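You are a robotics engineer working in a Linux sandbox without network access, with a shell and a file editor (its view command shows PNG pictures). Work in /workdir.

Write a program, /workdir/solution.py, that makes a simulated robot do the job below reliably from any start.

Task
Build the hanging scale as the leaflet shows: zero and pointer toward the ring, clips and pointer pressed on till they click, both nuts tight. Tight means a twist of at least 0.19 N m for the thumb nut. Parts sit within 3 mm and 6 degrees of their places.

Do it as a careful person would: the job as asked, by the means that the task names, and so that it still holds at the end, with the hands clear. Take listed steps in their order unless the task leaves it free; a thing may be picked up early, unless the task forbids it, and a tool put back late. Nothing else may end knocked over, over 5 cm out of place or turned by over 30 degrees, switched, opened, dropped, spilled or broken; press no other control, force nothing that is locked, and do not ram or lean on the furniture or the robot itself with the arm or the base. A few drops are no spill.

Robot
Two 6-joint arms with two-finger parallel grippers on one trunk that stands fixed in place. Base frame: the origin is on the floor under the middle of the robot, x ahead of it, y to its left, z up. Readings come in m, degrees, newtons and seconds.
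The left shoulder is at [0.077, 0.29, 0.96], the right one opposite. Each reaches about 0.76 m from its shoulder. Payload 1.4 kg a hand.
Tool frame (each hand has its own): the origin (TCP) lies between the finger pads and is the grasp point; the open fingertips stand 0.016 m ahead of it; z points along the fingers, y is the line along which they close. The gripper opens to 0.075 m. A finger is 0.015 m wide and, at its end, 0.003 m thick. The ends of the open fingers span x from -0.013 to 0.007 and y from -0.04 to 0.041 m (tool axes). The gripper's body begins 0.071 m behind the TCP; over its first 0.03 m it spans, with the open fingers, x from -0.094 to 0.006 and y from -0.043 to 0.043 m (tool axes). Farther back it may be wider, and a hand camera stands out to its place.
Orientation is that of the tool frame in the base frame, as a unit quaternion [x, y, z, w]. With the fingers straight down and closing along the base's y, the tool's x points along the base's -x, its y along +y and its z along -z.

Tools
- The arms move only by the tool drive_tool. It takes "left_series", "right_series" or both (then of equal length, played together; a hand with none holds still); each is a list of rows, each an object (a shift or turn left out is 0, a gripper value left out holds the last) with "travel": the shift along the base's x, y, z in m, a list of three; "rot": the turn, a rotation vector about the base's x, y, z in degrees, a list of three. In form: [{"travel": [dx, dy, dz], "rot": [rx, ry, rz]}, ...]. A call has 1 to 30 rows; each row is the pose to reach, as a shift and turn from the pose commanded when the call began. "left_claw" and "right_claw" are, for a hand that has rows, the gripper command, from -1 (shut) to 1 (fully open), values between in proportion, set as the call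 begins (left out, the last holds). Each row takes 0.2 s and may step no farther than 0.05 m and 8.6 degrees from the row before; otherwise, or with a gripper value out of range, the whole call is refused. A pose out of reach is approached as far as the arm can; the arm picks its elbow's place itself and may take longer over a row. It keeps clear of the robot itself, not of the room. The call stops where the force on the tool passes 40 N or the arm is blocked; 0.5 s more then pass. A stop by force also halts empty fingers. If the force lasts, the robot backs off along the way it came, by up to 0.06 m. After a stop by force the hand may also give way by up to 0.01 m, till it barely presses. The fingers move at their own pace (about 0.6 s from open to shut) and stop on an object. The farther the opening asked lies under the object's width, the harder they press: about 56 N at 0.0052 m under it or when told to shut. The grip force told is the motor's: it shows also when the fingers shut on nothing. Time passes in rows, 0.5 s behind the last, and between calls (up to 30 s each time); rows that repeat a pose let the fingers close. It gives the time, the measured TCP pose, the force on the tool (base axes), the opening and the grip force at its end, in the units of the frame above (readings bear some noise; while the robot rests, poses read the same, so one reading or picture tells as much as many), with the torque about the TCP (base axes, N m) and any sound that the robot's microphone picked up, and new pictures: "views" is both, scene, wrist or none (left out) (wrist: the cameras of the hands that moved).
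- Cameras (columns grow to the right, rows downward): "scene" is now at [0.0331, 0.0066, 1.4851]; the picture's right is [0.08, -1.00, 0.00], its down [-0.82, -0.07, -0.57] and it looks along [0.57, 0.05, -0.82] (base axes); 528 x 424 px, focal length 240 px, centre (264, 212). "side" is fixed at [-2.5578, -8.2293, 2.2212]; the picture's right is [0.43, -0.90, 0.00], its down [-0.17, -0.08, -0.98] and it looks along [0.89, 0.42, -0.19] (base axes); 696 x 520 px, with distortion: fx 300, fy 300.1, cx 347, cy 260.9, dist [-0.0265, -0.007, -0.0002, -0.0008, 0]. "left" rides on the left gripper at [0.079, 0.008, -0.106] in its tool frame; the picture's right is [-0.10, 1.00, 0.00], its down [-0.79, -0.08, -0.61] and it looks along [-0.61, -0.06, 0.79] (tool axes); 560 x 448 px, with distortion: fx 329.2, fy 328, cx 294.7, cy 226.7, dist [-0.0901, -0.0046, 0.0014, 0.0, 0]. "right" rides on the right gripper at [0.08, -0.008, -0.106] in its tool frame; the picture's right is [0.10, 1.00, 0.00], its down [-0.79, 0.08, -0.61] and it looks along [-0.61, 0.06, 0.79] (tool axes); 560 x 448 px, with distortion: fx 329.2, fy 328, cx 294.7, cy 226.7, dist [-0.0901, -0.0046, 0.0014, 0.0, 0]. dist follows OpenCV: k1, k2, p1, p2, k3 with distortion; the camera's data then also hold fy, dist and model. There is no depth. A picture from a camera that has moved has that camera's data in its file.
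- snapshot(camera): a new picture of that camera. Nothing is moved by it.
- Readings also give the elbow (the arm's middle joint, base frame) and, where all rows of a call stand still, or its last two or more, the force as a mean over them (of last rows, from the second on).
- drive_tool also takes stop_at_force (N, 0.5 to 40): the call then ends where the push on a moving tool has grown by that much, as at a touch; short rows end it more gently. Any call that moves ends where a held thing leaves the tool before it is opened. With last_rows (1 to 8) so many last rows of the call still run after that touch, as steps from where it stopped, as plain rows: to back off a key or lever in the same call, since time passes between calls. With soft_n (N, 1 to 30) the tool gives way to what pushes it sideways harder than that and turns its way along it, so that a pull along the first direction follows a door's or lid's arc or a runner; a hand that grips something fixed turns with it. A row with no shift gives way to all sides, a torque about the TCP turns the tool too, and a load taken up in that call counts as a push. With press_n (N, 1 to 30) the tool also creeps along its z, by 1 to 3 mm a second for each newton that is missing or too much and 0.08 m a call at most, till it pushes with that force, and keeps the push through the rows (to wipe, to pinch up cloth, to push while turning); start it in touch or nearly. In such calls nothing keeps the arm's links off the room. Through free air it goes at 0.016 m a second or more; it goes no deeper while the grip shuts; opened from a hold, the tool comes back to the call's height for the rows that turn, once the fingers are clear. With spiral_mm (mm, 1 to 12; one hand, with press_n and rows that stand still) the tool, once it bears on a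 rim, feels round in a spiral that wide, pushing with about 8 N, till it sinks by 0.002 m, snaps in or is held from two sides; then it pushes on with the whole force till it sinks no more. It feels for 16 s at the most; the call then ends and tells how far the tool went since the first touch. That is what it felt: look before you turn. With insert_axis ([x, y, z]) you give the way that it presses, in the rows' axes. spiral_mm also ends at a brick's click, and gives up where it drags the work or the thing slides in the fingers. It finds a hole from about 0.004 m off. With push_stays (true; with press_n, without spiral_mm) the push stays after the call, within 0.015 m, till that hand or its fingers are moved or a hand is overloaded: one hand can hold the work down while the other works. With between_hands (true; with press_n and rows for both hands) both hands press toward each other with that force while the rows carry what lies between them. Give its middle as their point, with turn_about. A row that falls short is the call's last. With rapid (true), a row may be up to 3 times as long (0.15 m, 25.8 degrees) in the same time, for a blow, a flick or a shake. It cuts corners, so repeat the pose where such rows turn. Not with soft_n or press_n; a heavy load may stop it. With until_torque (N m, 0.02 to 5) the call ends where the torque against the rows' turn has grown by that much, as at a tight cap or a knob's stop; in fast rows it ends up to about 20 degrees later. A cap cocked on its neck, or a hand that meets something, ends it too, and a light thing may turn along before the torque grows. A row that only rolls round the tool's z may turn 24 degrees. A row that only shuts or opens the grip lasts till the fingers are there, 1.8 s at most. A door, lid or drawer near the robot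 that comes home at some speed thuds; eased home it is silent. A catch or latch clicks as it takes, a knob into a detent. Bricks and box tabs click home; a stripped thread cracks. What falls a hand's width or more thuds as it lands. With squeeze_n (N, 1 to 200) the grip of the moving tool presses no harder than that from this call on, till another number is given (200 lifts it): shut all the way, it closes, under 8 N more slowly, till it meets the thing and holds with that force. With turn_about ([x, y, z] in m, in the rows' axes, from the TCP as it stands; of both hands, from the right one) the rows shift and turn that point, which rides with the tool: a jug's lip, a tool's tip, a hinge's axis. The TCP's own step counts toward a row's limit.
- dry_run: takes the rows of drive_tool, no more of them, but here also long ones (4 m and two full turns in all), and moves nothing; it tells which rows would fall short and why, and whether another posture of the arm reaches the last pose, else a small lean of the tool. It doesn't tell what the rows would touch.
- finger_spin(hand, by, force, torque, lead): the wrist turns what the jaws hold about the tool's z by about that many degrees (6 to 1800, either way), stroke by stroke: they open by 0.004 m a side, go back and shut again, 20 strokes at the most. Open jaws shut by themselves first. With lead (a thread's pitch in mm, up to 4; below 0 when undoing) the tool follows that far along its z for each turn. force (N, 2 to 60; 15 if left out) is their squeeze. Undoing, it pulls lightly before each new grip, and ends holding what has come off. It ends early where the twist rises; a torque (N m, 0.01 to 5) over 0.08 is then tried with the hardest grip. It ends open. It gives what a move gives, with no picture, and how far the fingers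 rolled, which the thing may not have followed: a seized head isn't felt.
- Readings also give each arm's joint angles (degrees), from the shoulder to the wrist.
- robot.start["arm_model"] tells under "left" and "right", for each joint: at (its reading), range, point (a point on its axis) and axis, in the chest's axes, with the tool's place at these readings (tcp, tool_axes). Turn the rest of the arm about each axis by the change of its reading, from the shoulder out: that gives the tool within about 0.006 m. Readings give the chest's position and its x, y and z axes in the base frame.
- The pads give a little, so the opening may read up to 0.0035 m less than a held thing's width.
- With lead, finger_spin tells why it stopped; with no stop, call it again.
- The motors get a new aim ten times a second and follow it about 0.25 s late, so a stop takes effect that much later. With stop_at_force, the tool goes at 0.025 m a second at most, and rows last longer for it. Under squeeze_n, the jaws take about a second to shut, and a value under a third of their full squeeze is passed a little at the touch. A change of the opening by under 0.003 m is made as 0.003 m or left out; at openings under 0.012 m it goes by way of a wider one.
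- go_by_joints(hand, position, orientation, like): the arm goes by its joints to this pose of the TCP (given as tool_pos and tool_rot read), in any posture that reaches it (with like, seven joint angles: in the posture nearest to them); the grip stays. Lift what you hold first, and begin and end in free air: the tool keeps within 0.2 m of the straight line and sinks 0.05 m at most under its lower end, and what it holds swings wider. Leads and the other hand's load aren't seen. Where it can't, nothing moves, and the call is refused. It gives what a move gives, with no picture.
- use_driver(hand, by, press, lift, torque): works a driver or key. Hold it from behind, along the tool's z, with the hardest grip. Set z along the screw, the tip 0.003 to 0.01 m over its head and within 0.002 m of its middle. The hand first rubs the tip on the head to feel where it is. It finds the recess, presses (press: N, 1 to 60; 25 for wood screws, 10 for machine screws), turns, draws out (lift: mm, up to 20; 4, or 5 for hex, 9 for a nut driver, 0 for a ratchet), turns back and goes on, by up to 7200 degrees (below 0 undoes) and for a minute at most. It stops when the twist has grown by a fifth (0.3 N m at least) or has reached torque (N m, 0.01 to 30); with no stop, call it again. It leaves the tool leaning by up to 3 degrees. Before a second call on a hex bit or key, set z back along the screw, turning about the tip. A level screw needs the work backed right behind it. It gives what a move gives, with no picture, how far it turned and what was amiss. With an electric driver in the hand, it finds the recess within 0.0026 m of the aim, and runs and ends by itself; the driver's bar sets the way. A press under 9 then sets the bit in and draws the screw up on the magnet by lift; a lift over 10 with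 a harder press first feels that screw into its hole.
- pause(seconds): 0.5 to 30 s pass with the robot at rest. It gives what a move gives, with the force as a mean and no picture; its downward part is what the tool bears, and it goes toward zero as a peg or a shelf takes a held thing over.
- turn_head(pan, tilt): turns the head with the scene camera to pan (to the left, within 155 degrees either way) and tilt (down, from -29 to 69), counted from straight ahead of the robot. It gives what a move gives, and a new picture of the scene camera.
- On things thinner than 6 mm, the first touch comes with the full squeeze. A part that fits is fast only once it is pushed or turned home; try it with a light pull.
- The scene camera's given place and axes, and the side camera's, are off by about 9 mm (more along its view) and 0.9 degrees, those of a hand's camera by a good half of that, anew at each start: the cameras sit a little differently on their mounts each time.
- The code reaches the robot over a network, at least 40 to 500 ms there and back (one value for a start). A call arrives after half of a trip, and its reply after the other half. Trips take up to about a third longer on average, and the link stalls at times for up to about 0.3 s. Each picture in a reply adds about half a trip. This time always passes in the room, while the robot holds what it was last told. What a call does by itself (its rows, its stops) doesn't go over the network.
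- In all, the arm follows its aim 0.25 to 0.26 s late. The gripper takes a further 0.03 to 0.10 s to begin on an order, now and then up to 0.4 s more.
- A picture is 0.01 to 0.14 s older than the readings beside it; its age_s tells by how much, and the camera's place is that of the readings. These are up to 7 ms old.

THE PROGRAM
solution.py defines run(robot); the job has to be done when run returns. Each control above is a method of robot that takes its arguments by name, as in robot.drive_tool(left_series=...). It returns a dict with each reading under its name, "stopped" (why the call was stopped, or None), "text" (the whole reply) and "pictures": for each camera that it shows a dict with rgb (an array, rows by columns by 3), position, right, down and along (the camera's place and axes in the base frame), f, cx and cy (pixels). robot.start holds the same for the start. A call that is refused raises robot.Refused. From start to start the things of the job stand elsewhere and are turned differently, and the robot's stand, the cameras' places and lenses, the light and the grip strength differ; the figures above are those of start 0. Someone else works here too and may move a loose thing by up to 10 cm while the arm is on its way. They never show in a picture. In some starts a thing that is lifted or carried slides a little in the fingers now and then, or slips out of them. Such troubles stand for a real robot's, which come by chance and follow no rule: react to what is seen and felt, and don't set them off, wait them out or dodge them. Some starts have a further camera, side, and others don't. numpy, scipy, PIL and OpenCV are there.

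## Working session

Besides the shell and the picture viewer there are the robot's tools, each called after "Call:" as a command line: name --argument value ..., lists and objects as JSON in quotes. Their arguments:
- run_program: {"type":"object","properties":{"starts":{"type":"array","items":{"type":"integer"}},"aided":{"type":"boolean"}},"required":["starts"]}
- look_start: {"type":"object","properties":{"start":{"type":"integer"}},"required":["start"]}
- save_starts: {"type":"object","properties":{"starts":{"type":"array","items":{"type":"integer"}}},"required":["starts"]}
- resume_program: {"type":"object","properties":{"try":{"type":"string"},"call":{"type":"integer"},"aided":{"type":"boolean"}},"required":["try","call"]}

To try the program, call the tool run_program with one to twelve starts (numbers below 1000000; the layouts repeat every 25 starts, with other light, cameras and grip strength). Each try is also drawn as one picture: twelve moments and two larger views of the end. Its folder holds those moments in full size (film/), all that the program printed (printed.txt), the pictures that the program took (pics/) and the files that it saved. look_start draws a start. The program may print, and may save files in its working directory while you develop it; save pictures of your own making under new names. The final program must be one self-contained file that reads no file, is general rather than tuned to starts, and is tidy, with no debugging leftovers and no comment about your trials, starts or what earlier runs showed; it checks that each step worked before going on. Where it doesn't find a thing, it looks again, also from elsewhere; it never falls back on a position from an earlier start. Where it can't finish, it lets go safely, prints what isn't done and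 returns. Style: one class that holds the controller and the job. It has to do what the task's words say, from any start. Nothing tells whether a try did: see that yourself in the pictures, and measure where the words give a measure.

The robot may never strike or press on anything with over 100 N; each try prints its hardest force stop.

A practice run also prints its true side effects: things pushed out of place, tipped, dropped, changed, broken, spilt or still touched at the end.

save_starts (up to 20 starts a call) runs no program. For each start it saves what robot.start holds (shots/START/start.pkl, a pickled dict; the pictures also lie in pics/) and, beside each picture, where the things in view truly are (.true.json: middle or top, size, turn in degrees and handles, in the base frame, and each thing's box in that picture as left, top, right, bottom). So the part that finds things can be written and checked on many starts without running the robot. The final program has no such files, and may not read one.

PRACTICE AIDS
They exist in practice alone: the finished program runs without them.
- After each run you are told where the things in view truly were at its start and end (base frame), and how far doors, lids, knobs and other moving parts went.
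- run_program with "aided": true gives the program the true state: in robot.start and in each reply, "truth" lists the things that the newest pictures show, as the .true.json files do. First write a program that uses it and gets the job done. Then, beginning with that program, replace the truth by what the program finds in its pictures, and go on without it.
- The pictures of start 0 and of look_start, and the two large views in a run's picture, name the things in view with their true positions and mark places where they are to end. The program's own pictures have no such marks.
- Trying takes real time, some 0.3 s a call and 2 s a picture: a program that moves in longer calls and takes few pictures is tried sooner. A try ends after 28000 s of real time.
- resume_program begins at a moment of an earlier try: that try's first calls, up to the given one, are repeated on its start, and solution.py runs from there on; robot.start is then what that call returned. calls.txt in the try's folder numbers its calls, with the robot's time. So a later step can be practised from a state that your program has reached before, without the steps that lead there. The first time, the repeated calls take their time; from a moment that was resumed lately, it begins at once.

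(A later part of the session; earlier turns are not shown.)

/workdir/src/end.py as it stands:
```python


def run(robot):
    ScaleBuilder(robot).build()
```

```bash
cd /workdir && sed -n 125,210p src/p2.py; cat src/p5.py
```

```text
def rests(kind, step):
    """The ways a part can lie on a level top, with its middle over the origin; headings go by so many degrees."""
    turns = turn('z', np.arange(0, 180 if kind in TWO_WAYS + ('case', 'board') else 360, step))
    poses = np.array([*turn('x', [0] if kind == 'pinion' else [0, 180]), *turns @ turn('x', 90)]) if kind in ROUND else turns
    poses = poses @ frame(-MIDDLE[kind])
    poses[:, 2, 3] -= (poses[:, 2, :3] @ POINTS[kind].T).min(1) + poses[:, 2, 3]
    return poses


# ---------------------------------------------------------------- finding parts by their colour and outline

HUES = {'bench': (0, 0), 'blue': (-0.19, 0.59), 'grey': (0.33, 0.22), 'wood': (0.68, -0.15), 'brass': (0.72, -0.9), 'red': (1.4, 0.1)}
GREYS = {'black': (-9, 0.1), 'steel': (-9, 0.9), 'zinc': (0.1, 9), 'paper': (0.2, 9)}  # brightness beside the bench's


def coloured(view, material):
    """The pixels of a view that may be of a material. Colours are judged against the green of the bench."""
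    if 'hue' not in view:
        L = np.log(cv2.GaussianBlur(view['rgb'].astype(np.float32), (0, 0), 0.8) + 6)
        green = L[(L[..., 1] - L[..., 0] > 0.17) & (L[..., 1] - L[..., 2] > 0.03)]
        L -= np.median(green, 0) if len(green) > 2000 else np.median(L) + np.array([0.1, 0.45, 0.25])
        chroma, light = L[..., ::2] - L[..., 1:2], L.mean(2)
        apart = np.array([length(chroma - np.float32(h)) for h in HUES.values()])
        apart[0] = 2 * apart[0] + (light < -0.9)
        view.update(hue=np.uint8(apart.argmin(0)), light=np.int8(30 * light.clip(-4, 4)))
    low, high = 30 * np.array(GREYS.get(material, (-9, 9)))
    return (view['hue'] == list(HUES).index('grey' if material in GREYS else material)) & (view['light'] > low) & (view['light'] < high)


def stencil(view, kind, T):
    """A part's outline, to score a picture by: positive on its main colour, negative just around. Also its corner's pixel."""
    blocks = [(b, 1 + (s['material'] != SHAPES[kind][0]['material'])) for s in SHAPES[kind] for b in s['blocks']]
    uv = project(view, carry(T, POINTS[kind])).clip(-200, 800)
    corner = uv.min(0).astype(int) - 8
    mask, outlines = np.zeros((uv.max(0) - corner).astype(int)[::-1] + 9, np.uint8), np.int32(np.rint((uv - corner) * 8))
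    for (block, value), end in zip(blocks, np.cumsum([len(b) for b, _ in blocks])):
        cv2.fillConvexPoly(mask, cv2.convexHull(outlines[end - len(block):end]), value, shift=3)
    main, around = mask == 1, (cv2.dilate(mask, disc(6)) > 0) & (cv2.dilate(mask, disc(1)) == 0)
    return np.float32(main / max(main.sum(), 1) - around / around.sum()) / 2, corner


def match(view, signs, kind, T, reach):
    """How well a part's outline matches the signs (+1: its colour, -1: another) within reach px; and the pixel of its middle."""
    weights, corner = stencil(view, kind, T)
    size = np.array(weights.shape[::-1]) + 2 * reach
    window = cv2.warpAffine(signs, np.c_[np.eye(2), reach - corner], tuple(size), flags=cv2.INTER_NEAREST)
    _, score, _, at = cv2.minMaxLoc(cv2.matchTemplate(window, weights, cv2.TM_CCORR))
    if kind in BULKY:
        score /= max(np.abs(weights * window[at[1]:, at[0]:][:len(weights), :weights.shape[1]]).sum(), 0.7)
    return score, project(view, carry(T, MIDDLE[kind])) + at - reach


def find_zero(view, T):
    """A dial's pose with its y axis on the red zero mark; None if that doesn't show."""
    a = np.radians(np.arange(360))
    p = carry(T, np.stack([np.c_[-r * np.sin(a), r * np.cos(a), 0 * a + 0.002] for r in (0.067, 0.069, 0.071)]))
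    rgb = np.log(sample(view['rgb'], project(view, p)) + 6.0)
    red = np.where(inside(view, p), 2 * rgb[..., 0] - rgb[..., 1] - rgb[..., 2], 0).min(0)
    red = sum(np.roll(red, k) for k in range(-2, 3)) / 5
    return T @ turn('z', red.argmax()) if red.max() > max(np.percentile(red, 90), 0) + 0.5 else None


def find_ears(view, T):
    """A cover's pose with its x axis on the ears; None if neither shows."""
    points = np.array([(k * x, j * y, 8) for k in (1, -1) for j in (1, -1) for x in (94, 100, 112, 116) for y in (7, 10, 16, 19)]) * MM
    poses = T @ turn('z', np.arange(-90, 90, 0.5))
    p = np.array([carry(pose, points) for pose in poses])
    blue = sample(np.float32(coloured(view, 'blue')), project(view, p)) - 0.5
    score = (blue * inside(view, p)) @ np.sign(0.013 - np.abs(points[:, 1]))
    return poses[cv2.GaussianBlur(score, (0, 0), 3).argmax()] if score.max() > 7 else None


def find_mouth(view, T):
    """A clip's pose, turned over if the end that shows has a hole and should not, or the other way round."""
    facing, a = T[:3, 2] @ unit(T[:3, 3]), np.radians(np.arange(0, 360, 20))
    rings = np.stack([np.c_[r * np.cos(a), r * np.sin(a), 0 * a + 11.8 * (facing < 0)] for r in (1.2, 5.2)]) * MM
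    inner, outer = np.median(sample(view['rgb'], project(view, carry(T, rings))).mean(2), 1) + 3
    agrees = inner < 0.8 * outer if facing > 0 else inner > 0.65 * outer
    return T if agrees or abs(facing) < 0.4 else T @ frame(2 * MIDDLE['clip']) @ turn('x', 180)


HEADINGS = {'dial': find_zero, 'cover': find_ears, 'clip': find_mouth}

    # ------------------------------------------------------------ searching the bench

    def on_bench(self, point, margin):
        inward = cv2.pointPolygonTest(self.edge, (float(point[0]), float(point[1])), True)
        return inward > margin and not self.tall[cells(point[:2])]

    def chart(self, view):
        """Notes what a view shows of the bench: its top, its edge, the leaflet on it, and what has been in sight."""
        p = carry(inv(self.camera(view)), np.c_[CHART.reshape(-1, 2), np.full(CHART[..., 0].size, self.bench)])
        shown = inside(view, p) & (length(p) < (0.65 if view['hand'] else 2))
        if self.scenery(view):
            shown[shown] = ~np.isin(cast(self.scenery(view), unit(p[shown]))[2], [MATERIALS.index('hand'), MATERIALS.index('blue')])
        shown, uv = cv2.erode(shown.reshape(CHART.shape[:2]).astype(np.uint8), disc(1)), project(view, p).reshape(CHART.shape)
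        for material, count in self.counts.items():
            count += shown * sample(coloured(view, material).astype(np.float32), uv)
        self.unseen &= ~((shown > 0) & (length(p) < 0.5).reshape(shown.shape))
        green, brown, pale = self.counts.values()
        top = cv2.morphologyEx(np.uint8(green > 0.5 + 2 * (brown + pale)), cv2.MORPH_OPEN, disc(2))
        if top.any():
            self.edge = cv2.convexHull(np.float32(CHART[top > 0]))
            self.top = cv2.fillConvexPoly(0 * top, cv2.convexHull(cv2.findNonZero(top)), 1) > 0
        tall, white = 0 * top, cv2.morphologyEx(np.uint8(self.top & (pale > 0.5 + green)), cv2.MORPH_CLOSE, disc(2))
        for patch in cv2.findContours(cv2.morphologyEx(white, cv2.MORPH_OPEN, disc(4)), cv2.RETR_EXTERNAL, cv2.CHAIN_APPROX_SIMPLE)[0]:
            if cv2.contourArea(cv2.convexHull(patch)) * (4 * CELL) ** 2 > 0.03:
                cv2.fillConvexPoly(tall, cv2.convexHull(patch), 1)
        self.tall = cv2.resize(tall, MAP_SIZE[::-1], interpolation=cv2.INTER_NEAREST) > 0

    def signs(self, view, material, without):
        """+1 where a view shows a material, -1 where it doesn't, 0 where the fingers or known things of that colour are."""
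        mask = coloured(view, material)
        signs, scene = np.where(mask, 1, -1).astype(np.float32), self.scenery(view, without)
        if scene:
            pixels = np.stack(np.meshgrid(np.arange(1.5, mask.shape[1], 4), np.arange(1.5, mask.shape[0], 4)), -1)
            _, _, met, body = cast(scene, rays_at(view, pixels))
            like = [MATERIALS.index(m) for m in ([*GREYS, 'glass'] if material in GREYS else [material]) + ['hand']]
            known = (np.isin(met, like) & (body >= 0)).reshape(pixels.shape[:2]).astype(np.uint8)
            signs[cv2.resize(cv2.dilate(known, disc(1)), mask.shape[::-1], interpolation=cv2.INTER_NEAREST) > 0] = 0
        return signs

    def spot(self, view, kind, ground, without=()):
        """Likely parts of a kind in a view, best first: a score and possible poses. ground: the heights they may lie on."""
        signs = self.signs(view, MATERIALS[SHAPES[kind][0]['material']], without)
        blobs = cv2.morphologyEx((signs > 0).astype(np.uint8), cv2.MORPH_OPEN, disc(1))
        _, _, boxes, centres = cv2.connectedComponentsWithStats(blobs)
        C, poses, found = self.camera(view), rests(kind, 15 if kind in ROUND else 90 if kind == 'dial' else 7.5), []
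        to_camera, feet = inv(C), FLESH[kind] if kind == 'bridge' else (POINTS[kind] + MIDDLE[kind]) / 2

        def laid(i, pixel, floor):
            ray = C[:3, :3] @ rays_at(view, pixel)[0]
            point = C[:3, 3] + ray * (floor + middle(kind, poses[i])[2] - C[2, 3]) / min(ray[2], -0.05)
            return frame((*point[:2], floor)) @ poses[i]

        def support(i, pixel, floor):
            for _ in range(2):
                floor = np.percentile(ground[cells(carry(laid(i, pixel, floor), feet)[:, :2])], 95 if kind == 'bridge' else 70)
            return floor

        for (x, y, w, h, area), centre in zip(boxes[1:], centres[1:]):
            if area < 30:
                continue
            hollow = kind == 'cover'  # a ring's match overshoots while its distance is wrong, so it gets shorter steps
            centre = np.array([x + w / 2, y + h / 2]) if hollow else centre
            floor = support(0, centre, self.bench)
            place = middle(kind, laid(0, centre, floor))
            if view['hand'] and length(place - C[:3, 3]) > 0.6 or not self.on_bench(place, -0.012) or self.reaches(place[:2]).min() > 0.88:
                continue
            if not 0.4 < area / max((stencil(view, kind, to_camera @ laid(0, centre, floor))[0] > 0).sum(), 1) < 4:
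                continue
            tried, size = [(0, centre, i) for i in range(len(poses))], max(w, h)
            for part, keep in [(5, 24), (8, 12), (8, 12), (12, 8), (20, 4)] if hollow else [(3, 12 if size > 100 else 6), (8, 4), (20, 4)]:
                matches = [match(view, signs, kind, to_camera @ laid(i, pixel, floor), size // part + 4) for _, pixel, i in tried]
                tried = [(score, at + 0.45 * hollow * (pixel - at), i) for (score, at), (_, pixel, i) in zip(matches, tried)]
                tried.sort(key=lambda t: -t[0])
                tried = [t for n, t in enumerate(tried) if n < keep or kind in ROUND and t[2] < 2]
            if tried[0][0] > 0.4:
                near = [t for t in tried if t[0] > tried[0][0] - 0.2] if kind in ROUND else tried[:1]
                found.append((tried[0][0], [laid(i, pixel, support(i, pixel, floor)) for _, pixel, i in near]))
        return sorted(found, key=lambda f: -f[0])

    def ground(self, without=()):
        """The heights of what loose parts may lie on."""
        return self.terrain(self.loose() + [self.case] * (self.site is None) + list(without), 0)

    def confirm(self, view, thing, poses, ground):
        """The best fit of a part that lies about in one of these poses, flat on the bench or on something else."""
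        kind, fits = thing['kind'], []
        for T in poses:
            heights = ground[cells(carry(T, MIDDLE[kind] + 1.3 * (POINTS[kind] - MIDDLE[kind]))[:, :2])]
            fits.append(self.see(view, thing, (4, 2, 1.5, 5) if np.ptp(heights) < MM else (5, 5, 12, 8), 6, T))
        found = max(fits, key=lambda found: found['count'] * (2 - 1 / max(found['share'], 0.1)) + 5 * (found['T'][2, 2] > 0.9))
        return found if found['headed'] or kind not in HEADINGS else dict(found, share=0)

    def detect(self, kind, view):
        """Adds the missing parts of a kind that a view shows clearly. Gives the places that are worth a closer look."""
        ground, hints = self.ground(), []
        for score, poses in self.spot(view, kind, ground):
            place = middle(kind, poses[0])
            near = length(place - self.camera(view)[:3, 3]) < close_range(kind) + (0.06 if kind in ROUND else 0.1)
            if score > 0.62 and near and len(self.all(kind)) < KIT[kind] and not self.known(kind, place, 0.014):
                found = self.confirm(view, dict(kind=kind), poses, ground)
                if found['share'] > 0.5 and score + found['share'] > 1.4:
                    self.add(kind, found['T'])
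            hints.append((score, place))
        return hints

    def known(self, kind, point, radius):
        return any(length(point - middle(kind, self.pose(t))) < radius for t in self.all(kind))

    def glance(self, point, distance):
        """A view of a point on the bench by the nearer hand, from a new side; None if it is out of sight."""
        hand = min(HANDS, key=lambda hand: length(point - self.root[hand]))
        before = [view for view in self.views if length(view.get('target', 9) - point) < 0.05]
        view = self.look_at(hand, point, distance, before, 5)
        self.unseen &= length(CHART - point[:2]) > 0.04
        if view:
            self.views.append(dict(view, target=point))
            self.chart(self.views[-1])
            return self.views[-1]

    def blind_spot(self):
        """The middle of the largest patch of the bench in reach that hasn't been in sight, and how large it is (0 to 1)."""
        reach = np.min([length(CHART - self.root[hand][:2]) for hand in HANDS], 0) < 0.77
        blind = self.unseen & self.top & reach & ~self.tall[cells(CHART)]
        amount = cv2.GaussianBlur(np.float32(blind), (0, 0), 11) * cv2.erode(np.uint8(blind), disc(1))
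        return np.r_[CHART.reshape(-1, 2)[amount.argmax()], self.bench], amount.max()

    def find(self, kind):
        """Looks about till all parts of a kind are known: first where something like them showed, then where nothing has."""
        views, hints, tried, rounds = list(self.views), [], [], 0
        while len(self.all(kind)) < KIT[kind]:
            hints = [(score, p) for score, p in hints if not self.known(kind, p, 0.03)
                     and sum(length(p - q) < 0.03 for q in tried) < 1 + (score > 0.7) + rounds]
            (score, hint), (point, amount) = max(hints, key=lambda h: h[0], default=(0, None)), self.blind_spot()
            if score > 0.8 or not views and hints and (score > 0.55 or amount < 0.1):
                views.append(self.glance(hint, close_range(kind)))
                tried.append(hint)
            elif not views and amount > 0.01:
                views.append(self.glance(point, 0.27))
            elif not views and rounds < 2:
                rounds, self.unseen[:] = rounds + 1, True
            elif not views:
                raise RuntimeError(f'no {kind} found')
            view = views.pop() if views else None
            hints += self.detect(kind, view) if view else []

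    def find_case(self):
        """Finds the case in its cradle roughly, with the head's camera or else with a hand's."""
        ground = np.full(MAP_SIZE, self.bench + CRADLE)
        for pan, tilt, y in ((0, 50, None), (0, 42, None), (0, 0, 0.1), (0, 0, -0.1), (25, 48, None), (-25, 48, None), (0, 0, 0.3)):
            if y is None:
                self.call('turn_head', pan=pan, tilt=tilt)
                view = self.look(None)
                self.chart(view)
            else:
                view = self.glance(np.array([0.58, y, self.bench]), 0.38)
            found = self.spot(view, 'case', ground) if view else []
            if found and found[0][0] > 0.6:
                self.add('case', found[0][1][0])
                self.add('cradle', None)['seat'] = frame(-CRADLE * UP)
                return
        raise RuntimeError('no case found')

    def measure_arm(self, hand, count):
        """Looks at the case from several postures of an arm and calibrates by them."""
        views = []
        for distance in (0.3, 0.22, 0.34, 0.25) * 3:
            view = self.look_at(hand, carry(self.case['T'], (0, 0, 0.03)), distance, views, 4)
            if view is None:
                continue
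            views.append(view)
            found = self.see(view, self.case, (8, 8, 2, 2), 25)
            for spin in (0, 7, -7, 0) if sum(s['hand'] == hand for s in self.sightings) < 2 else ():
                again = self.see(view, self.case, (25, 25, 6, 8), 60, found['T'] @ turn('z', spin))
                found = max(found, again, key=lambda found: found['share'])
            if found['share'] > 0.55 and found['count'] > 200:
                self.note_case(view, found)
                self.calibrate()
                count -= 1
            if count == 0:
                break
        return views

    def face_case(self, views):
        """Tells the ring's side of the case from the hook's by its two pins, which stand at unlike distances."""
        votes = np.zeros(2)
        for view in views:
            seen = self.see(view, self.case, (3, 3, 1, 1), 6)['seen']
            for k, T in enumerate(seen @ turn('z', [0, 180])):
                rest = [(SHAPES['case'][:4] + SHAPES['case'][6:], T)] + self.scenery(view, [self.case])
                votes[k] += fit(view, SHAPES['case'][4:6], T, doubt(T, 0.3, 0.3, 0.1, 0.1), rest, (2,), spacing=1.0)['count']
        if votes[1] > votes[0]:
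            self.marks[-1]['place'][2] += np.pi
            for sighting in self.sightings:
                sighting['seen'] = sighting['seen'] @ turn('z', 180)
            self.calibrate()
        return votes

    def note_bare(self):
        """Notes where nothing but the job's things is on the bench."""
        ours = cv2.dilate(np.uint8(self.terrain()[cells(CHART)] > self.bench + MM), disc(4))
        self.bare = cv2.morphologyEx(ours | (self.counts['bench'] > 0.5) | ~self.top, cv2.MORPH_CLOSE, disc(2)) > 0

    def survey(self):
        """Measures the cameras and the arms, and finds every part."""
        for hand in HANDS:
            for lift in (0, 0.03, -0.03, 0.06):
                self.park(hand, lift)
                if self.find_fingers(self.look(hand)):
                    break
            else:
                raise RuntimeError(f'the {hand} fingers were not made out')
        self.find_case()
        self.mark_case(CRADLE)
        for hand in HANDS:
            self.views += self.measure_arm(hand, 7)
        if min(sum(s['hand'] == hand for s in self.sightings) for hand in HANDS) < 3:
            raise RuntimeError('the case was not made out')
        self.face_case(self.views)
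        self.home = self.case['T']
        self.all('cradle')[0].update(T=raised(self.home, -CRADLE), seat=None)
        for view in self.views:
            self.chart(view)
        while self.blind_spot()[1] > 0.45:
            self.glance(self.blind_spot()[0], 0.36)
        for kind in KIT:
            self.find(kind)
            if kind == 'pinion':
                board = self.all('board')[0]
                board['T'] = board['T'] @ turn('z', 180 * ((inv(board['T']) @ self.all(kind)[0]['T'])[0, 3] < 0))
        self.views = []
        self.note_bare()
```

```bash
cd /workdir && cat src/p6.py; sed -n 60,132p src/p3.py
```

```text
    # ------------------------------------------------------------ planning

    def room(self, kind, tools, H, spare):
        """The cost of the gripper's nearness to things, for tool poses (rows) of each grasp (columns); nan: not asked for."""
        cost, widths = np.full(tools.shape[:2], np.inf), self.grasps[kind]['width']
        tight, loose = cv2.dilate(H, disc(1)), cv2.dilate(H, disc(4))
        for width in np.unique(widths):
            points, asked = gripper_points(max(width + spare, 13 * MM)), np.isfinite(tools[..., 0, 0]) & (widths == width)
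            asked[asked] = clearance(tight, tools[asked], points) > 0
            margin = clearance(loose, tools[asked], points - np.outer(points[:, 2] < -0.03, (0, 0, -0.006)))
            cost[asked] = 1.5 * (margin < 0)
        return cost

    def handling(self, kind, poses, H):
        """The cost of taking or leaving a part in these poses, by pose, hand and grasp."""
        tools = poses[:, None] @ self.grasps[kind]['tool']
        cost = np.stack([np.maximum(self.strain(hand, tools), self.strain(hand, raised(tools, 0.02))) for hand in HANDS], 1)
        cost += (np.maximum(slant(tools, GAZE) - 55, 0)[:, None] / 20) ** 2 + self.grasps[kind]['cost'] / 2
        tools[np.isinf(cost).all(1) | (tools[..., 2, 2] > -0.5)] = np.nan
        cost += (np.abs(poses[:, None, None, 1, 3]) - 0.45).clip(0) / 0.1
        cost += 4 * ~self.top[square(np.nan_to_num(tools[:, None, :, :2, 3]))] * (kind != 'case')
        return cost + self.room(kind, tools, H, SPARE)[:, None]

    def seat_room(self, kind, seat):
        """The cost, apart from the arms, of each grasp for fitting a part; by its alike poses in the case."""
        place, before = frame((0.5, 0, 0)), ORDER[:[k for k, _ in ORDER].index(kind) + (kind in ('spring', 'clip', 'nut'))]
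        H = height_map([(SHAPES['case'], place)] + [(SHAPES[k], place @ SEATS[k][i]) for k, i in before if (k, i) != (kind, seat)], 0)
        poses = alike(kind, SEATS[kind][seat])
        tools = poses[:, None] @ self.grasps[kind]['tool']
        tilt = slant(tools, UP)
        cost = (np.maximum(slant(tools, GAZE) - 37, 0) / 8) ** 2 + (tilt / (15 if kind in CLICKING else 25)) ** 2 + self.grasps[kind]['cost'] / 2
        tools[tilt > 40] = np.nan
        return poses, cost + self.room(kind, place @ tools, H, 6 * MM)

    def seating(self, kind, seat, cases):
        """The cost of fitting a part, by the case's pose, the part's alike pose, hand and grasp."""
        if (kind, seat) not in self.seats:
            self.seats[kind, seat] = self.seat_room(kind, seat)
        poses, fixed = self.seats[kind, seat]
        i, g = np.nonzero(np.isfinite(fixed))
        tools, cost = cases[:, None] @ (poses[i] @ self.grasps[kind]['tool'][g]), np.full((len(cases), len(poses), 2, fixed.shape[1]), np.inf, np.float32)
        for k, hand in enumerate(HANDS):
            cost[:, i, k, g] = fixed[i, g] + 3.5 * self.strain(hand, raised(tools, 0.025))
        return cost

    def spinning(self, index, cases):
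        """The cost of turning a nut on its stud, by the case's pose, hand, length of stroke and first pose."""
        strain = np.stack([self.strain(hand, cases[:, None] @ SEATS['nut'][index] @ SPINS) for hand in HANDS], 1)
        return np.stack([np.mean([np.roll(strain, -k, 2) for k in range(n + 1)], 0) + 16 / n - 1 for n in STROKES], 2)

    def resting(self, thing):
        """A thing's pose, raised if it was seen lower than the bench. A round part is laid exactly on what is under it."""
        kind, T = thing['kind'], thing['T']
        if kind not in ROUND:
            return raised(T, max(0, self.bench - carry(T, POINTS[kind])[:, 2].min()))
        axis, centre = unit(T[:3, 2] * ((0, 0, 1) if abs(T[2, 2]) > 0.7 else (1, 1, 0))), middle(kind, T)
        T = frame(centre) @ twist(np.r_[0, 0, 0, np.cross(T[:3, 2], axis)]) @ frame(-centre) @ T
        floor = np.median(self.ground()[cells(footprint(kind, T))])
        sunk = floor - carry(T, POINTS[kind])[:, 2].min()
        return raised(T, sunk) if -7 * MM < sunk < 12 * MM else thing['T']

    def inward(self):
        """For each square of the chart, how far it lies from the bench's edge."""
        return cv2.distanceTransform(np.uint8(self.top), cv2.DIST_L2, 3) * 4 * CELL

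    def reaches(self, xy):
        return np.array([length(xy - self.root[hand][:2]) for hand in HANDS])

    def free_places(self, kind, rest, H):
        """Poses in which a part can be put down on the bench with room around it: some for each hand, some for both."""
        wide, inward = kind in HANDLES, self.inward()
        bare = np.uint8((self.bare | wide & (inward < 0.02)) & (H[cells(CHART)] < self.bench + MM))
        room = cv2.distanceTransform(bare, cv2.DIST_L2, 3) * 4 * CELL
        grid = CHART[::2, ::4][(inward[::2, ::4] > (0.055 if wide else 0.045)) & (self.reaches(CHART[::2, ::4]).min(0) < 0.58)]
        i, j = square(grid[:, None] + footprint(kind, rest))
        free = (room[i, j].min(1) > 0.014) & (wide | (inward[i, j].min(1) > 0.02))
        merit, picked = np.minimum(room[i, j].min(1), 0.05) - 0.3 * (np.abs(grid[:, 1]) - 0.45).clip(0), np.zeros((0, 2))
        for most, reach in zip((4, 9, 14), (self.reaches(grid).max(0), *self.reaches(grid))):
            for xy in grid[free][np.argsort((0.3 * np.abs(reach - 0.39) - merit)[free])]:
                if len(picked) < most and (length(picked - xy) > 0.055).all():
                    picked = np.vstack([picked, xy])
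        return frame(np.c_[picked, np.full(len(picked), self.bench)]) @ rest

    def stopovers(self, kind, H):
        """Poses on the bench where a part can change hands or grasps: each as its alike poses, and their handling costs."""
        H, stops = cv2.dilate(np.maximum(H, height_map([(SITE, self.site)] + self.kept, 0)), disc(2)), []
        for rest in rests(kind, 30):
            poses = np.array([alike(kind, T) for T in self.free_places(kind, rest, H)])
            if len(poses):
                cost = self.handling(kind, poses.reshape(-1, 4, 4), H)
                stops += zip(poses, np.float32(cost).reshape(*poses.shape[:2], *cost.shape[1:]))
        return stops

    def route(self, thing, final, direct=True, without=()):
        """The first move of the best way to the final costs (by hand and grasp): its cost, hand, grasp, and the part's
        pose before and after; the last is None if the move is the final one."""
        kind, H = thing['kind'], self.terrain([thing, *without])
        poses = alike(kind, self.resting(thing))
        first, via, straight = self.handling(kind, poses, H) + thing['misses'], final + np.inf, final + (0 if direct else np.inf)
        if kind != 'case' and (first + straight).min() > first.min() + final.min() + STOPOVER:
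            stops = self.stopovers(kind, H)
            through = np.array([cost.min(0) for _, cost in stops]).reshape(-1, *final.shape)
            for _ in range(3 if kind in ROUND else 2):
                rest = (through + np.minimum(final, via)).min((1, 2)) + STOPOVER
                via = (through + rest[:, None, None]).min(0, initial=np.inf)
        total = first + np.minimum(straight, via)
        i, hand, grasp = np.unravel_index(total.argmin(), total.shape)
        goal = None
        if via[hand, grasp] < straight[hand, grasp]:
            goals, costs = stops[(through[:, hand, grasp] + rest).argmin()]
            goal = goals[costs[:, hand, grasp].argmin()]
        return total.min(), HANDS[hand], grasp, poses[i], goal

    def in_the_way(self, thing, spots):
        """Whether a loose part lies too near to the scale, for each of some poses of the case."""
        x, y = np.abs((inv(spots) @ np.pad(footprint(thing['kind'], thing['T']), ((0, 0), (0, 2)), constant_values=1).T)[:, :2]).swapaxes(0, 1)
        return ((np.hypot(x, y) < 0.108) | (x < 0.03) & (y < 0.152) | (y < 0.032) & (x < 0.138)).any(1)

    def work_spot(self, steps):
        """The pose of the case on the bench that suits these steps best."""
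        loose = self.loose()
        H = self.terrain(loose + [self.case])
        grid = CHART[::2, ::4][self.inward()[::2, ::4] > 0.06]
        grid = grid[(self.reaches(grid).min(0) < 0.52) & (self.reaches(grid).max(0) < 0.7)]
        grid = grid[self.level() | (length(grid - self.case['T'][:2, 3]) > 0.19)]
        spots = (frame(np.c_[grid, np.full(len(grid), self.bench)])[:, None] @ turn('z', np.arange(0, 360, 15))).reshape(-1, 4, 4)
        shape = np.vstack([POINTS['case']] + [carry(SEATS[kind][0], POINTS[kind]) for kind in ('hook bar', 'hanger')])
        spots = spots[clearance(cv2.dilate(H, disc(7)), spots, shape[length(shape[:, :2]) > 0.084] + 0.5 * MM * UP) > 0]
        cost = (0.085 - self.inward()[square(spots[:, :2, 3])]).clip(0) / 0.012
        cost += CLEARING * sum(self.in_the_way(thing, spots) for thing in loose)
        for kind, seat in steps:
            takes = [self.handling(kind, alike(kind, self.resting(t)), H).min(0) for t in loose if t['kind'] == kind]
            take = takes[seat % len(takes)]
            take = np.minimum(take - min(take.min(), 99), STOPOVER + 2)
            for n in range(0, len(spots), 100):
                some = spots[n:n + 100]
                cost[n:n + 100] += np.minimum((self.seating(kind, seat, some) + take).min((1, 2, 3)), 99)
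                if kind == 'nut':
                    stud = (some @ SEATS[kind][seat])[:, :2, 3]
                    overhang = cv2.distanceTransform(np.uint8(~self.top), cv2.DIST_L2, 3)[square(stud)] * 4 * CELL
                    cost[n:n + 100] += np.minimum(self.spinning(seat, some).min((1, 2, 3)), 30) + overhang / 0.02
        best = np.argsort(cost)[:400]
        cost = cost[best] + (self.handling('case', self.resting(self.case)[None], H) + self.handling('case', spots[best], H)).min((1, 2))
        if not np.isfinite(cost.min(initial=np.inf)):
            raise RuntimeError('there is no place to work at')
        return spots[best[cost.argmin()]]

    def drags(self, thing):
        """Ways to draw a part along under a fingertip: hand, the tool's first and last pose, the part's pose after, cost."""
        kind, T = thing['kind'], self.resting(thing)
        H, own = cv2.dilate(self.terrain([thing]), disc(3)), height_map([(SHAPES[kind], T)], self.bench)
        wide, points = cv2.dilate(H, disc(5)), gripper_points(0)
        wide += np.where(wide > self.bench + MM, 8 * MM, 2 * MM)
        tips, body, margin = points[points[:, 2] > 0.011], points[points[:, 2] < -0.053], 0.03 if kind in ROUND else 0.05

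        def risk(tools):
            return np.where(clearance(H, tools, points) > 0, 4.0 * (clearance(wide, tools, body) < 0), np.inf)

        def crowded(pose):
            return (H[cells(footprint(kind, pose))] > carry(T, POINTS[kind])[:, 2].min() + 3 * MM).mean()

        handles = carry(T, np.unique([p[:3] for p in PINCHES[kind] + HANDLES.get(kind, [])], axis=0) * MM)
        handles[:, 2] = cv2.dilate(own, disc(3))[cells(handles[:, :2])]
        for hand in HANDS:
            for handle in handles[length(handles - self.root[hand]) < 0.8]:
                way = np.degrees(np.arctan2(*(handle - self.root[hand])[1::-1]))
                tools = turn('z', way) @ PRODS
                lows = tips @ np.swapaxes(tools[:, :3, :3], 1, 2)
                low = lows[..., 2] < lows[..., 2].min(1, keepdims=True) + MM
                tools[:, :3, 3] = handle - (lows * low[..., None]).sum(1) / low.sum(1)[:, None]
                cost = self.strain(hand, tools) + (slant(tools, UP) / 45) ** 2 + 5 * sum(length(p - handle) < 0.025 for p in thing['drawn'])
                tools, cost = tools[np.isfinite(cost)], cost[np.isfinite(cost)]
                near = np.where(clearance(own, tools, points) > -1.5 * MM, risk(tools), np.inf)
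                order = np.argsort(cost + near)[:min(np.isfinite(near).sum(), 12)]
                tools, cost, near = tools[order], cost[order], near[order]
                for angle in np.radians(way + 180 + np.arange(-90, 91, 22.5)) if len(tools) else ():
                    step, after, at, worst = 0.015 * np.array([np.cos(angle), np.sin(angle), 0]), T, handle, near
                    for n in range(1, 11):
                        after, at, ends = trailed(kind, after, at, step), at + step, frame(n * step) @ tools
                        worst = np.where(np.isfinite(self.strain(hand, ends)), np.maximum(worst, risk(ends)), np.inf)
                        if np.isinf(worst).all() or crowded(after) > crowded(T) * (n < 3) or not self.on_bench(middle(kind, after), margin):
                            break
                        if n % 2 == 0 and not crowded(after):
                            k = (cost + worst).argmin()
                            yield hand, tools[k], ends[k], after, cost[k] + worst[k] + 0.1 * n

    def remoteness(self, H):
        """For each square of the chart, how far a part has to be drawn from there, round obstacles, to be in easy reach."""
        steps = np.where(cv2.dilate(H[cells(CHART)], disc(6)) > self.bench + 3 * MM, 4, 1) * 4 * CELL
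        far = np.where(self.reaches(CHART).min(0) < 0.56, 0, 9.0)
        for _ in range(80):
            far = np.minimum(far, np.minimum(cv2.erode(far, disc(1)) + steps, cv2.erode(far, np.ones((3, 3))) + 1.4 * steps))
        return far
    return p[(p[:, :2] == (x0, y0)).any(1) | (p[:, :2] == (x1, y1)).any(1) | (z0 != z1) & ((p[:, 2] == z0) | (p[:, 2] == z1))]


def gripper_points(opening):
    """Points on the fingers, and with some margin on the gripper's body, its camera and the wrist."""
    half, parts = opening / MM / 2, []
    for z in (16, 12, 7, 1, -5, -11, -18, -25, -33, -42, -52):
        back, thick = [np.interp(-z, -FINGER[:, 0], FINGER[:, k]) for k in (1, 2)]
        parts += [crate(back, 6.7, k * half, k * (half + thick), z, z, 5.5 if z > -20 else 8) for k in (1, -1)]
    wide = max(47, half + 29)
    camera = carry(frame((79, 0, -106)) @ turn('y', -37.6), crate(-14, 14, -23, 23, 2, -27, 14))
    parts += [crate(-97, 10, -wide, wide, -54, -100, 16), camera, crate(10, 62, -8, 8, -100, -100, 14), crate(-95, 8, -60, 60, -135, -200, 40)]
    return np.vstack(parts) * MM


# ---------------------------------------------------------------- heights over the bench

CELL, MAP_CORNER, MAP_SIZE = 1.5 * MM, np.array([-0.2, -0.95]), (900, 1270)


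def disc(radius):
    return cv2.getStructuringElement(cv2.MORPH_ELLIPSE, (2 * radius + 1,) * 2)


def height_map(bodies, floor):
    H = np.full(MAP_SIZE, floor, np.float32)
    for block in sorted((carry(T, b) for solids, T in bodies for s in solids for b in s['blocks']), key=lambda b: b[:, 2].max()):
        outline = cv2.convexHull(np.rint((block[:, :2] - MAP_CORNER)[:, ::-1] / CELL * 8).astype(np.int32))
        cv2.fillConvexPoly(H, outline, float(max(block[:, 2].max(), floor)), shift=3)
    return H


def cells(xy):
    ij = ((xy - MAP_CORNER.astype(xy.dtype)) / xy.dtype.type(CELL) + 0.5).astype(np.int32)
    return np.clip(ij[..., 0], 0, MAP_SIZE[0] - 1), np.clip(ij[..., 1], 0, MAP_SIZE[1] - 1)


def square(points):
    """Where points lie on the coarser chart of the bench."""
    return tuple(index // 4 for index in cells(points[..., :2]))


def clearance(H, poses, points):
    """For each pose, the least height of its points over a height map."""
    out, points = np.empty(len(poses)), np.c_[points, np.ones(len(points))].astype(np.float32)
    for i in range(0, len(poses), 500):
        p = points @ np.swapaxes(poses[i:i + 500, :3], 1, 2).astype(np.float32)
        out[i:i + 500] = (p[..., 2] - H[cells(p[..., :2])]).min(1)
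    return out


def make_grasps(kind):
    """The tool poses, in a part's frame, that pinch it without touching it elsewhere; with their widths and costs."""
    pitches = np.arange(-180, 180, 7.5) if kind in ROUND else np.r_[-37.5:46:7.5, 50]
    place = frame((0.5, 0, 0))
    own = height_map([(SHAPES[kind], place)], 0)
    tools, widths, costs = [], [], []
    for x, y, z, line, width, depth, cost in PINCHES[kind]:
        for way in (-90,) if kind in ROUND else (-90, 90):
            G = frame(np.array((x, y, z)) * MM) @ turn('z', line + way) @ turn('y', -pitches) @ DOWN @ frame(UP * depth * MM - TIP)
            if kind not in ROUND:
                sunk = (z - depth) * MM - (G @ (0.0067, 0, 0.016, 1))[:, 2].clip(max=(G @ (-0.004, 0, 0.016, 1))[:, 2])
                G[:, 2, 3] += np.maximum(sunk, 0) * (z < 10)
            if kind == 'case':
                G = G @ frame((0.004, 0, 0))
            for spare, shift in () if kind in ROUND else ((8, 0),) if kind == 'case' else ((4, -1.5), (4, 1.5), (11, 0)):
                along = frame(turn('z', line + way)[:3, 0] * shift * MM)
                G = G[clearance(own, place @ along @ G, gripper_points((width + spare) * MM)) > 0.3 * MM]
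            tools.append(G)
            widths += [width * MM] * len(G)
            costs += list(cost + 2.5 * (inv(G)[:, 0, 3] < -0.012) * (kind not in ('case', 'cover')))
    return dict(tool=np.vstack(tools), width=np.array(widths), cost=np.array(costs, float))
```

```bash
cd /workdir; ls runs/039_start10{1,4,5} | grep ck_ | tr '\n' ' '; for s in 101 104 105; do echo == $s; awk '/fit_part cover/{p=1} p' runs/039_start$s/log.txt | grep -E "offset|route|insert|Trying|call [0-9]+ drive" | head -16 | cut -c1-150; done
```

```text
ck_281.pkl ck_367.pkl ck_403.pkl ck_424.pkl ck_459.pkl ck_485.pkl ck_522.pkl ck_562.pkl ck_603.pkl ck_651.pkl ck_701.pkl ck_742.pkl ck_134.pkl ck_176.pkl ck_438.pkl ck_480.pkl ck_516.pkl ck_580.pkl ck_621.pkl ck_652.pkl ck_71.pkl ck_722.pkl ck_764.pkl ck_828.pkl ck_1058.pkl ck_128.pkl ck_227.pkl ck_283.pkl ck_337.pkl ck_359.pkl ck_391.pkl ck_449.pkl ck_512.pkl ck_572.pkl ck_625.pkl ck_691.pkl == 101
> route cover [call 742]
<route inf left 0 tilt 0 from [687.9 280.8 739.6] h87.9 t0.1 to None cpu 0.0
> route cover [call 742]
<route inf left 0 tilt 0 from [687.9 280.8 739.6] h87.9 t0.1 to None cpu 0.0
> route cover [call 742]
<route inf left 0 tilt 0 from [687.9 280.8 739.6] h87.9 t0.1 to None cpu 0.0
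> route cover [call 753]
<route 1.8 left 0 tilt 0 from [625.8 307.9 739.9] h60.4 t0.3 to None cpu 0.0
> insert cover [call 764]
  offset #766 [ 3.  32.2 29.5  0.1 -1.2  0.7] true [ 1.2 31.9 25.   1.   3. ]
  offset #769 [-2.   8.4 19.2  0.7 -1.  -1.6] true [-1.7  9.3 17.  -3.   3. ]
  offset #773 [-0.9  6.2 18.2 -1.  -3.5 -0.9] true [-1.5  7.1 18.  -4.   3. ]
  offset #777 [ 1.   5.3 18.8  0.9 -3.6 -2.3] true [-0.6  5.4 18.  -5.   4. ]
  offset #781 [ 1.5  4.9 18.   0.6 -2.8 -2.6] true [-0.1  4.5 16.  -6.   3. ]
  offset #785 [ 2.6  4.9 22.9  0.5 -0.3 -1.9] true [ 0.8  4.9 17.  -5.   3. ]
  call 789 drive_tool {'press_n': 4} l [305.  -16.8 820.2] F [-1.7 -5.2  6.7] w 25.2 51.5 
== 104
> route cover [call 828]
<route inf left 0 tilt 0 from [741.4 334.9 740.7] h81.3 t0.4 to None cpu 0.0
> route cover [call 828]
<route inf left 0 tilt 0 from [741.4 334.9 740.7] h81.3 t0.4 to None cpu 0.0
> route cover [call 828]
<route inf left 0 tilt 0 from [741.4 334.9 740.7] h81.3 t0.4 to None cpu 0.0
> route cover [call 839]
<route 18.8 left 4 tilt 30 from [663.9 384.1 740.6] h57.1 t0.4 to [642.2 252.3 740. ] h30.0 t0.0 cpu 0.2
> route cover [call 858]
<route 14.0 right 7 tilt 50 from [644.1 252.4 740.5] h30.0 t0.3 to [ 474.2 -635.7  740. ] h-30.0 t0.0 cpu 0.2
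> route cover [call 861]
<route 20.7 left 20 tilt 31 from [654.8 256.7 747.2] h59.3 t1.0 to [642.2 252.3 740. ] h30.0 t0.0 cpu 0.2
> route cover [call 864]
<route 14.1 right 7 tilt 50 from [649.6 252.2 740.5] h31.8 t0.1 to [ 474.2 -635.7  740. ] h-30.0 t0.0 cpu 0.2
> route cover [call 867]
<route 20.1 left 44 tilt 31 from [655.3 257.4 747.9] h-123.4 t1.0 to [642.2 252.3 740. ] h-150.0 t0.0 cpu 0.2
== 105
> route cover [call 1058]
<route inf left 0 tilt 1 from [711.3 368.1 741.5] h103.3 t0.6 to None cpu 0.0
> route cover [call 1058]
<route inf left 0 tilt 1 from [711.3 368.1 741.5] h103.3 t0.6 to None cpu 0.0
> route cover [call 1058]
<route inf left 0 tilt 1 from [711.3 368.1 741.5] h103.3 t0.6 to None cpu 0.0
> route cover [call 1071]
<route 25.2 left 63 tilt 37 from [681.6 244.6 740.9] h122.4 t0.3 to None cpu 0.2
> insert cover [call 1082]
  offset #1085 [-4.2 34.6 26.7 -0.4  1.2 -0.7] true [-2.8 35.9 27.   0.   1. ]
  offset #1088 [-0.3  2.1 20.8 -0.  -0.4  0.2] true [-0.2  3.2 21.   1.   0. ]
  offset #1092 [ 1.7 -0.8 25.6  0.2 -0.3  0.4] true [ 2.2  0.4 26.   1.   1. ]
  offset #1096 [ 1.  -1.  22.7  0.2 -0.5  0.6] true [ 1.2  0.7 23.   1.   1. ]
  offset #1100 [ 0.6  0.5 18.7  0.2  0.5 -0. ] true [-0.7  1.2 20.   0.   0. ]
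  offset #1104 [-1.   0.4 26.1 -0.2  0.3  0.1] true [-1.7  1.5 27.   0.   0. ]
  call 1108 drive_tool {'press_n': 4} l [ 437.5 -170.1  824.5] F [-1.6  1.8  5.1] w 23.6 54.9 
```

```bash
cd /workdir && grep -n "^def " src/p1.py | cut -c1-170; awk '/^def doubt/,/^def edge_xx/' src/p1.py | head -14; awk '/^def fit/,/^def zzz/' src/p1.py; cat exp/rest.py exp/full.py build.py
```

```text
15:def frame(pos=(0, 0, 0), rot=np.eye(3)):
22:def turn(axis, degrees):
27:def inv(T):
32:def carry(T, points):
36:def raised(T, height):
40:def twist(x):
44:def untwist(T):
48:def gap(A, B):
53:def length(v):
57:def unit(v):
61:def heading(T):
65:def doubt(T, shift, rise, lean, spin):
80:def hull(corners, material, drawn=True):
91:def prism(outline, z0, z1, material, drawn=True):
95:def box(x0, x1, y0, y1, z0, z1, material, drawn=True):
99:def tube(x, y, z0, z1, radius, material, bore=0.0, arc=None, lying=False):
112:def hole(x, y, z, radius):
117:def moved(solids, T):
129:def corners(solids):
133:def hit_solid(s, eye, rays):
166:def cast(scene, rays):
183:def outline(solids, eye, step):
227:def make_view(picture):
234:def per_picture(work):
246:def tones(view):
252:def slopes(view):
257:def project(view, p):
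269:def rays_at(view, pixels):
275:def inside(view, p, border=4):
280:def sample(image, pixels):
285:def edges(view, solids, T, others, spacing=3.0):
310:def find_edges(view, e, T, reach):
328:def pose_rates(view, P, T, across):
336:def slide(view, e, T, reach):
350:def fit(view, solids, T0, spread, others=(), reaches=(5, 3, 2), search=0, start=None, spacing=3.0):
def doubt(T, shift, rise, lean, spin):
    """The covariance, in a body's own axes, of errors (mm and degrees) sideways, upward, in tilt and in heading."""
    R = np.kron(np.eye(2), T[:3, :3])
    return R.T @ np.diag(np.square([shift * MM, shift * MM, rise * MM, lean * DEG, lean * DEG, spin * DEG])) @ R


# ---------------------------------------------------------------- solids

COLOURS = {'blue': (45, 95, 160), 'steel': (120, 118, 118), 'black': (42, 42, 46), 'void': (8, 8, 8), 'brass': (175, 130, 30),
           'zinc': (205, 205, 210), 'paper': (225, 215, 205), 'red': (200, 25, 25), 'wood': (120, 75, 40),
           'bench': (75, 125, 90), 'hand': (45, 43, 43), 'glass': (105, 120, 105)}
MATERIALS = list(COLOURS)
ALBEDO = np.array(list(COLOURS.values()), float)

def fit(view, solids, T0, spread, others=(), reaches=(5, 3, 2), search=0, start=None, spacing=3.0):
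    """The pose of a body in the camera's frame from its edges, given a guess T0 with the covariance spread.

    Blur makes outlines and bright faces grow or shrink a little, so two such amounts are fitted along with the pose.
    share is the part of the expected edges that was found in place."""
    prior, T = block_diag(np.linalg.inv(spread), np.eye(2) / 0.4 ** 2), T0 if start is None else start
    lost = dict(T=T0, share=0.0, count=0, cov=spread)
    if search:
        e = edges(view, solids, T, others, spacing)
        if e is None:
            return lost
        T = slide(view, e, T, search)[0]
    for reach in reaches:
        e = edges(view, solids, T, others, spacing)
        if e is None:
            return lost
        for _ in range(2):
            across, offset, strength = find_edges(view, e, T, reach)
            J = np.c_[pose_rates(view, e['P'], T, across), e['growth']]
            x, off = np.zeros(8), np.r_[untwist(inv(T0) @ T), 0, 0]
            for _ in range(4):
                miss = offset - J @ x
                w = np.minimum(strength / 0.08, 1) / (1 + (miss / (0.25 * reach)) ** 2) ** 2 / (0.4 * reach) ** 2
                H = J.T @ (w[:, None] * J) + prior
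                x = np.linalg.solve(H, J.T @ (w * offset) - prior @ off)
            T = T @ twist(x[:6])
    good = (strength > 0.025) & (np.abs(miss) < 1.0)
    return dict(T=T, share=np.average(good, weights=np.minimum(e['size'], 0.8)), count=int(good.sum()), cov=np.linalg.inv(H)[:6, :6])

def experiment(s):
    if s.site is None: s.persist(s.move_case,ORDER)
    for k,i in ORDER[:STOP]:
        t=s.fitted(k,i)
        if not t or k=='nut' and t['seat'][2,3]>.059: s.persist(s.do_step,k,i)
    if STOP==13: final(s)
STOP=13
def experiment(s): s.build(); final(s)
import sys,glob,os
# build.py [experiment file [run_folder:call]] -> solution.py
os.chdir('/workdir')
parts=sorted(glob.glob('src/p*.py'))+(['src/dbg.py',sys.argv[1]] if sys.argv[1:] else ['src/end.py'])
text=''.join(open(f).read() for f in parts)
if sys.argv[1:]:
    ck=None
    if sys.argv[2:]:
        run,n=sys.argv[2].split(':'); ck=glob.glob(f'/workdir/runs/{run}*/ck_{n}.pkl'); assert len(ck)==1,ck; ck=ck[0]; print(ck)
    text+='\nRESUME=%r\n'%ck
compile(text,'solution.py','exec'); open('solution.py','w').write(text)
```

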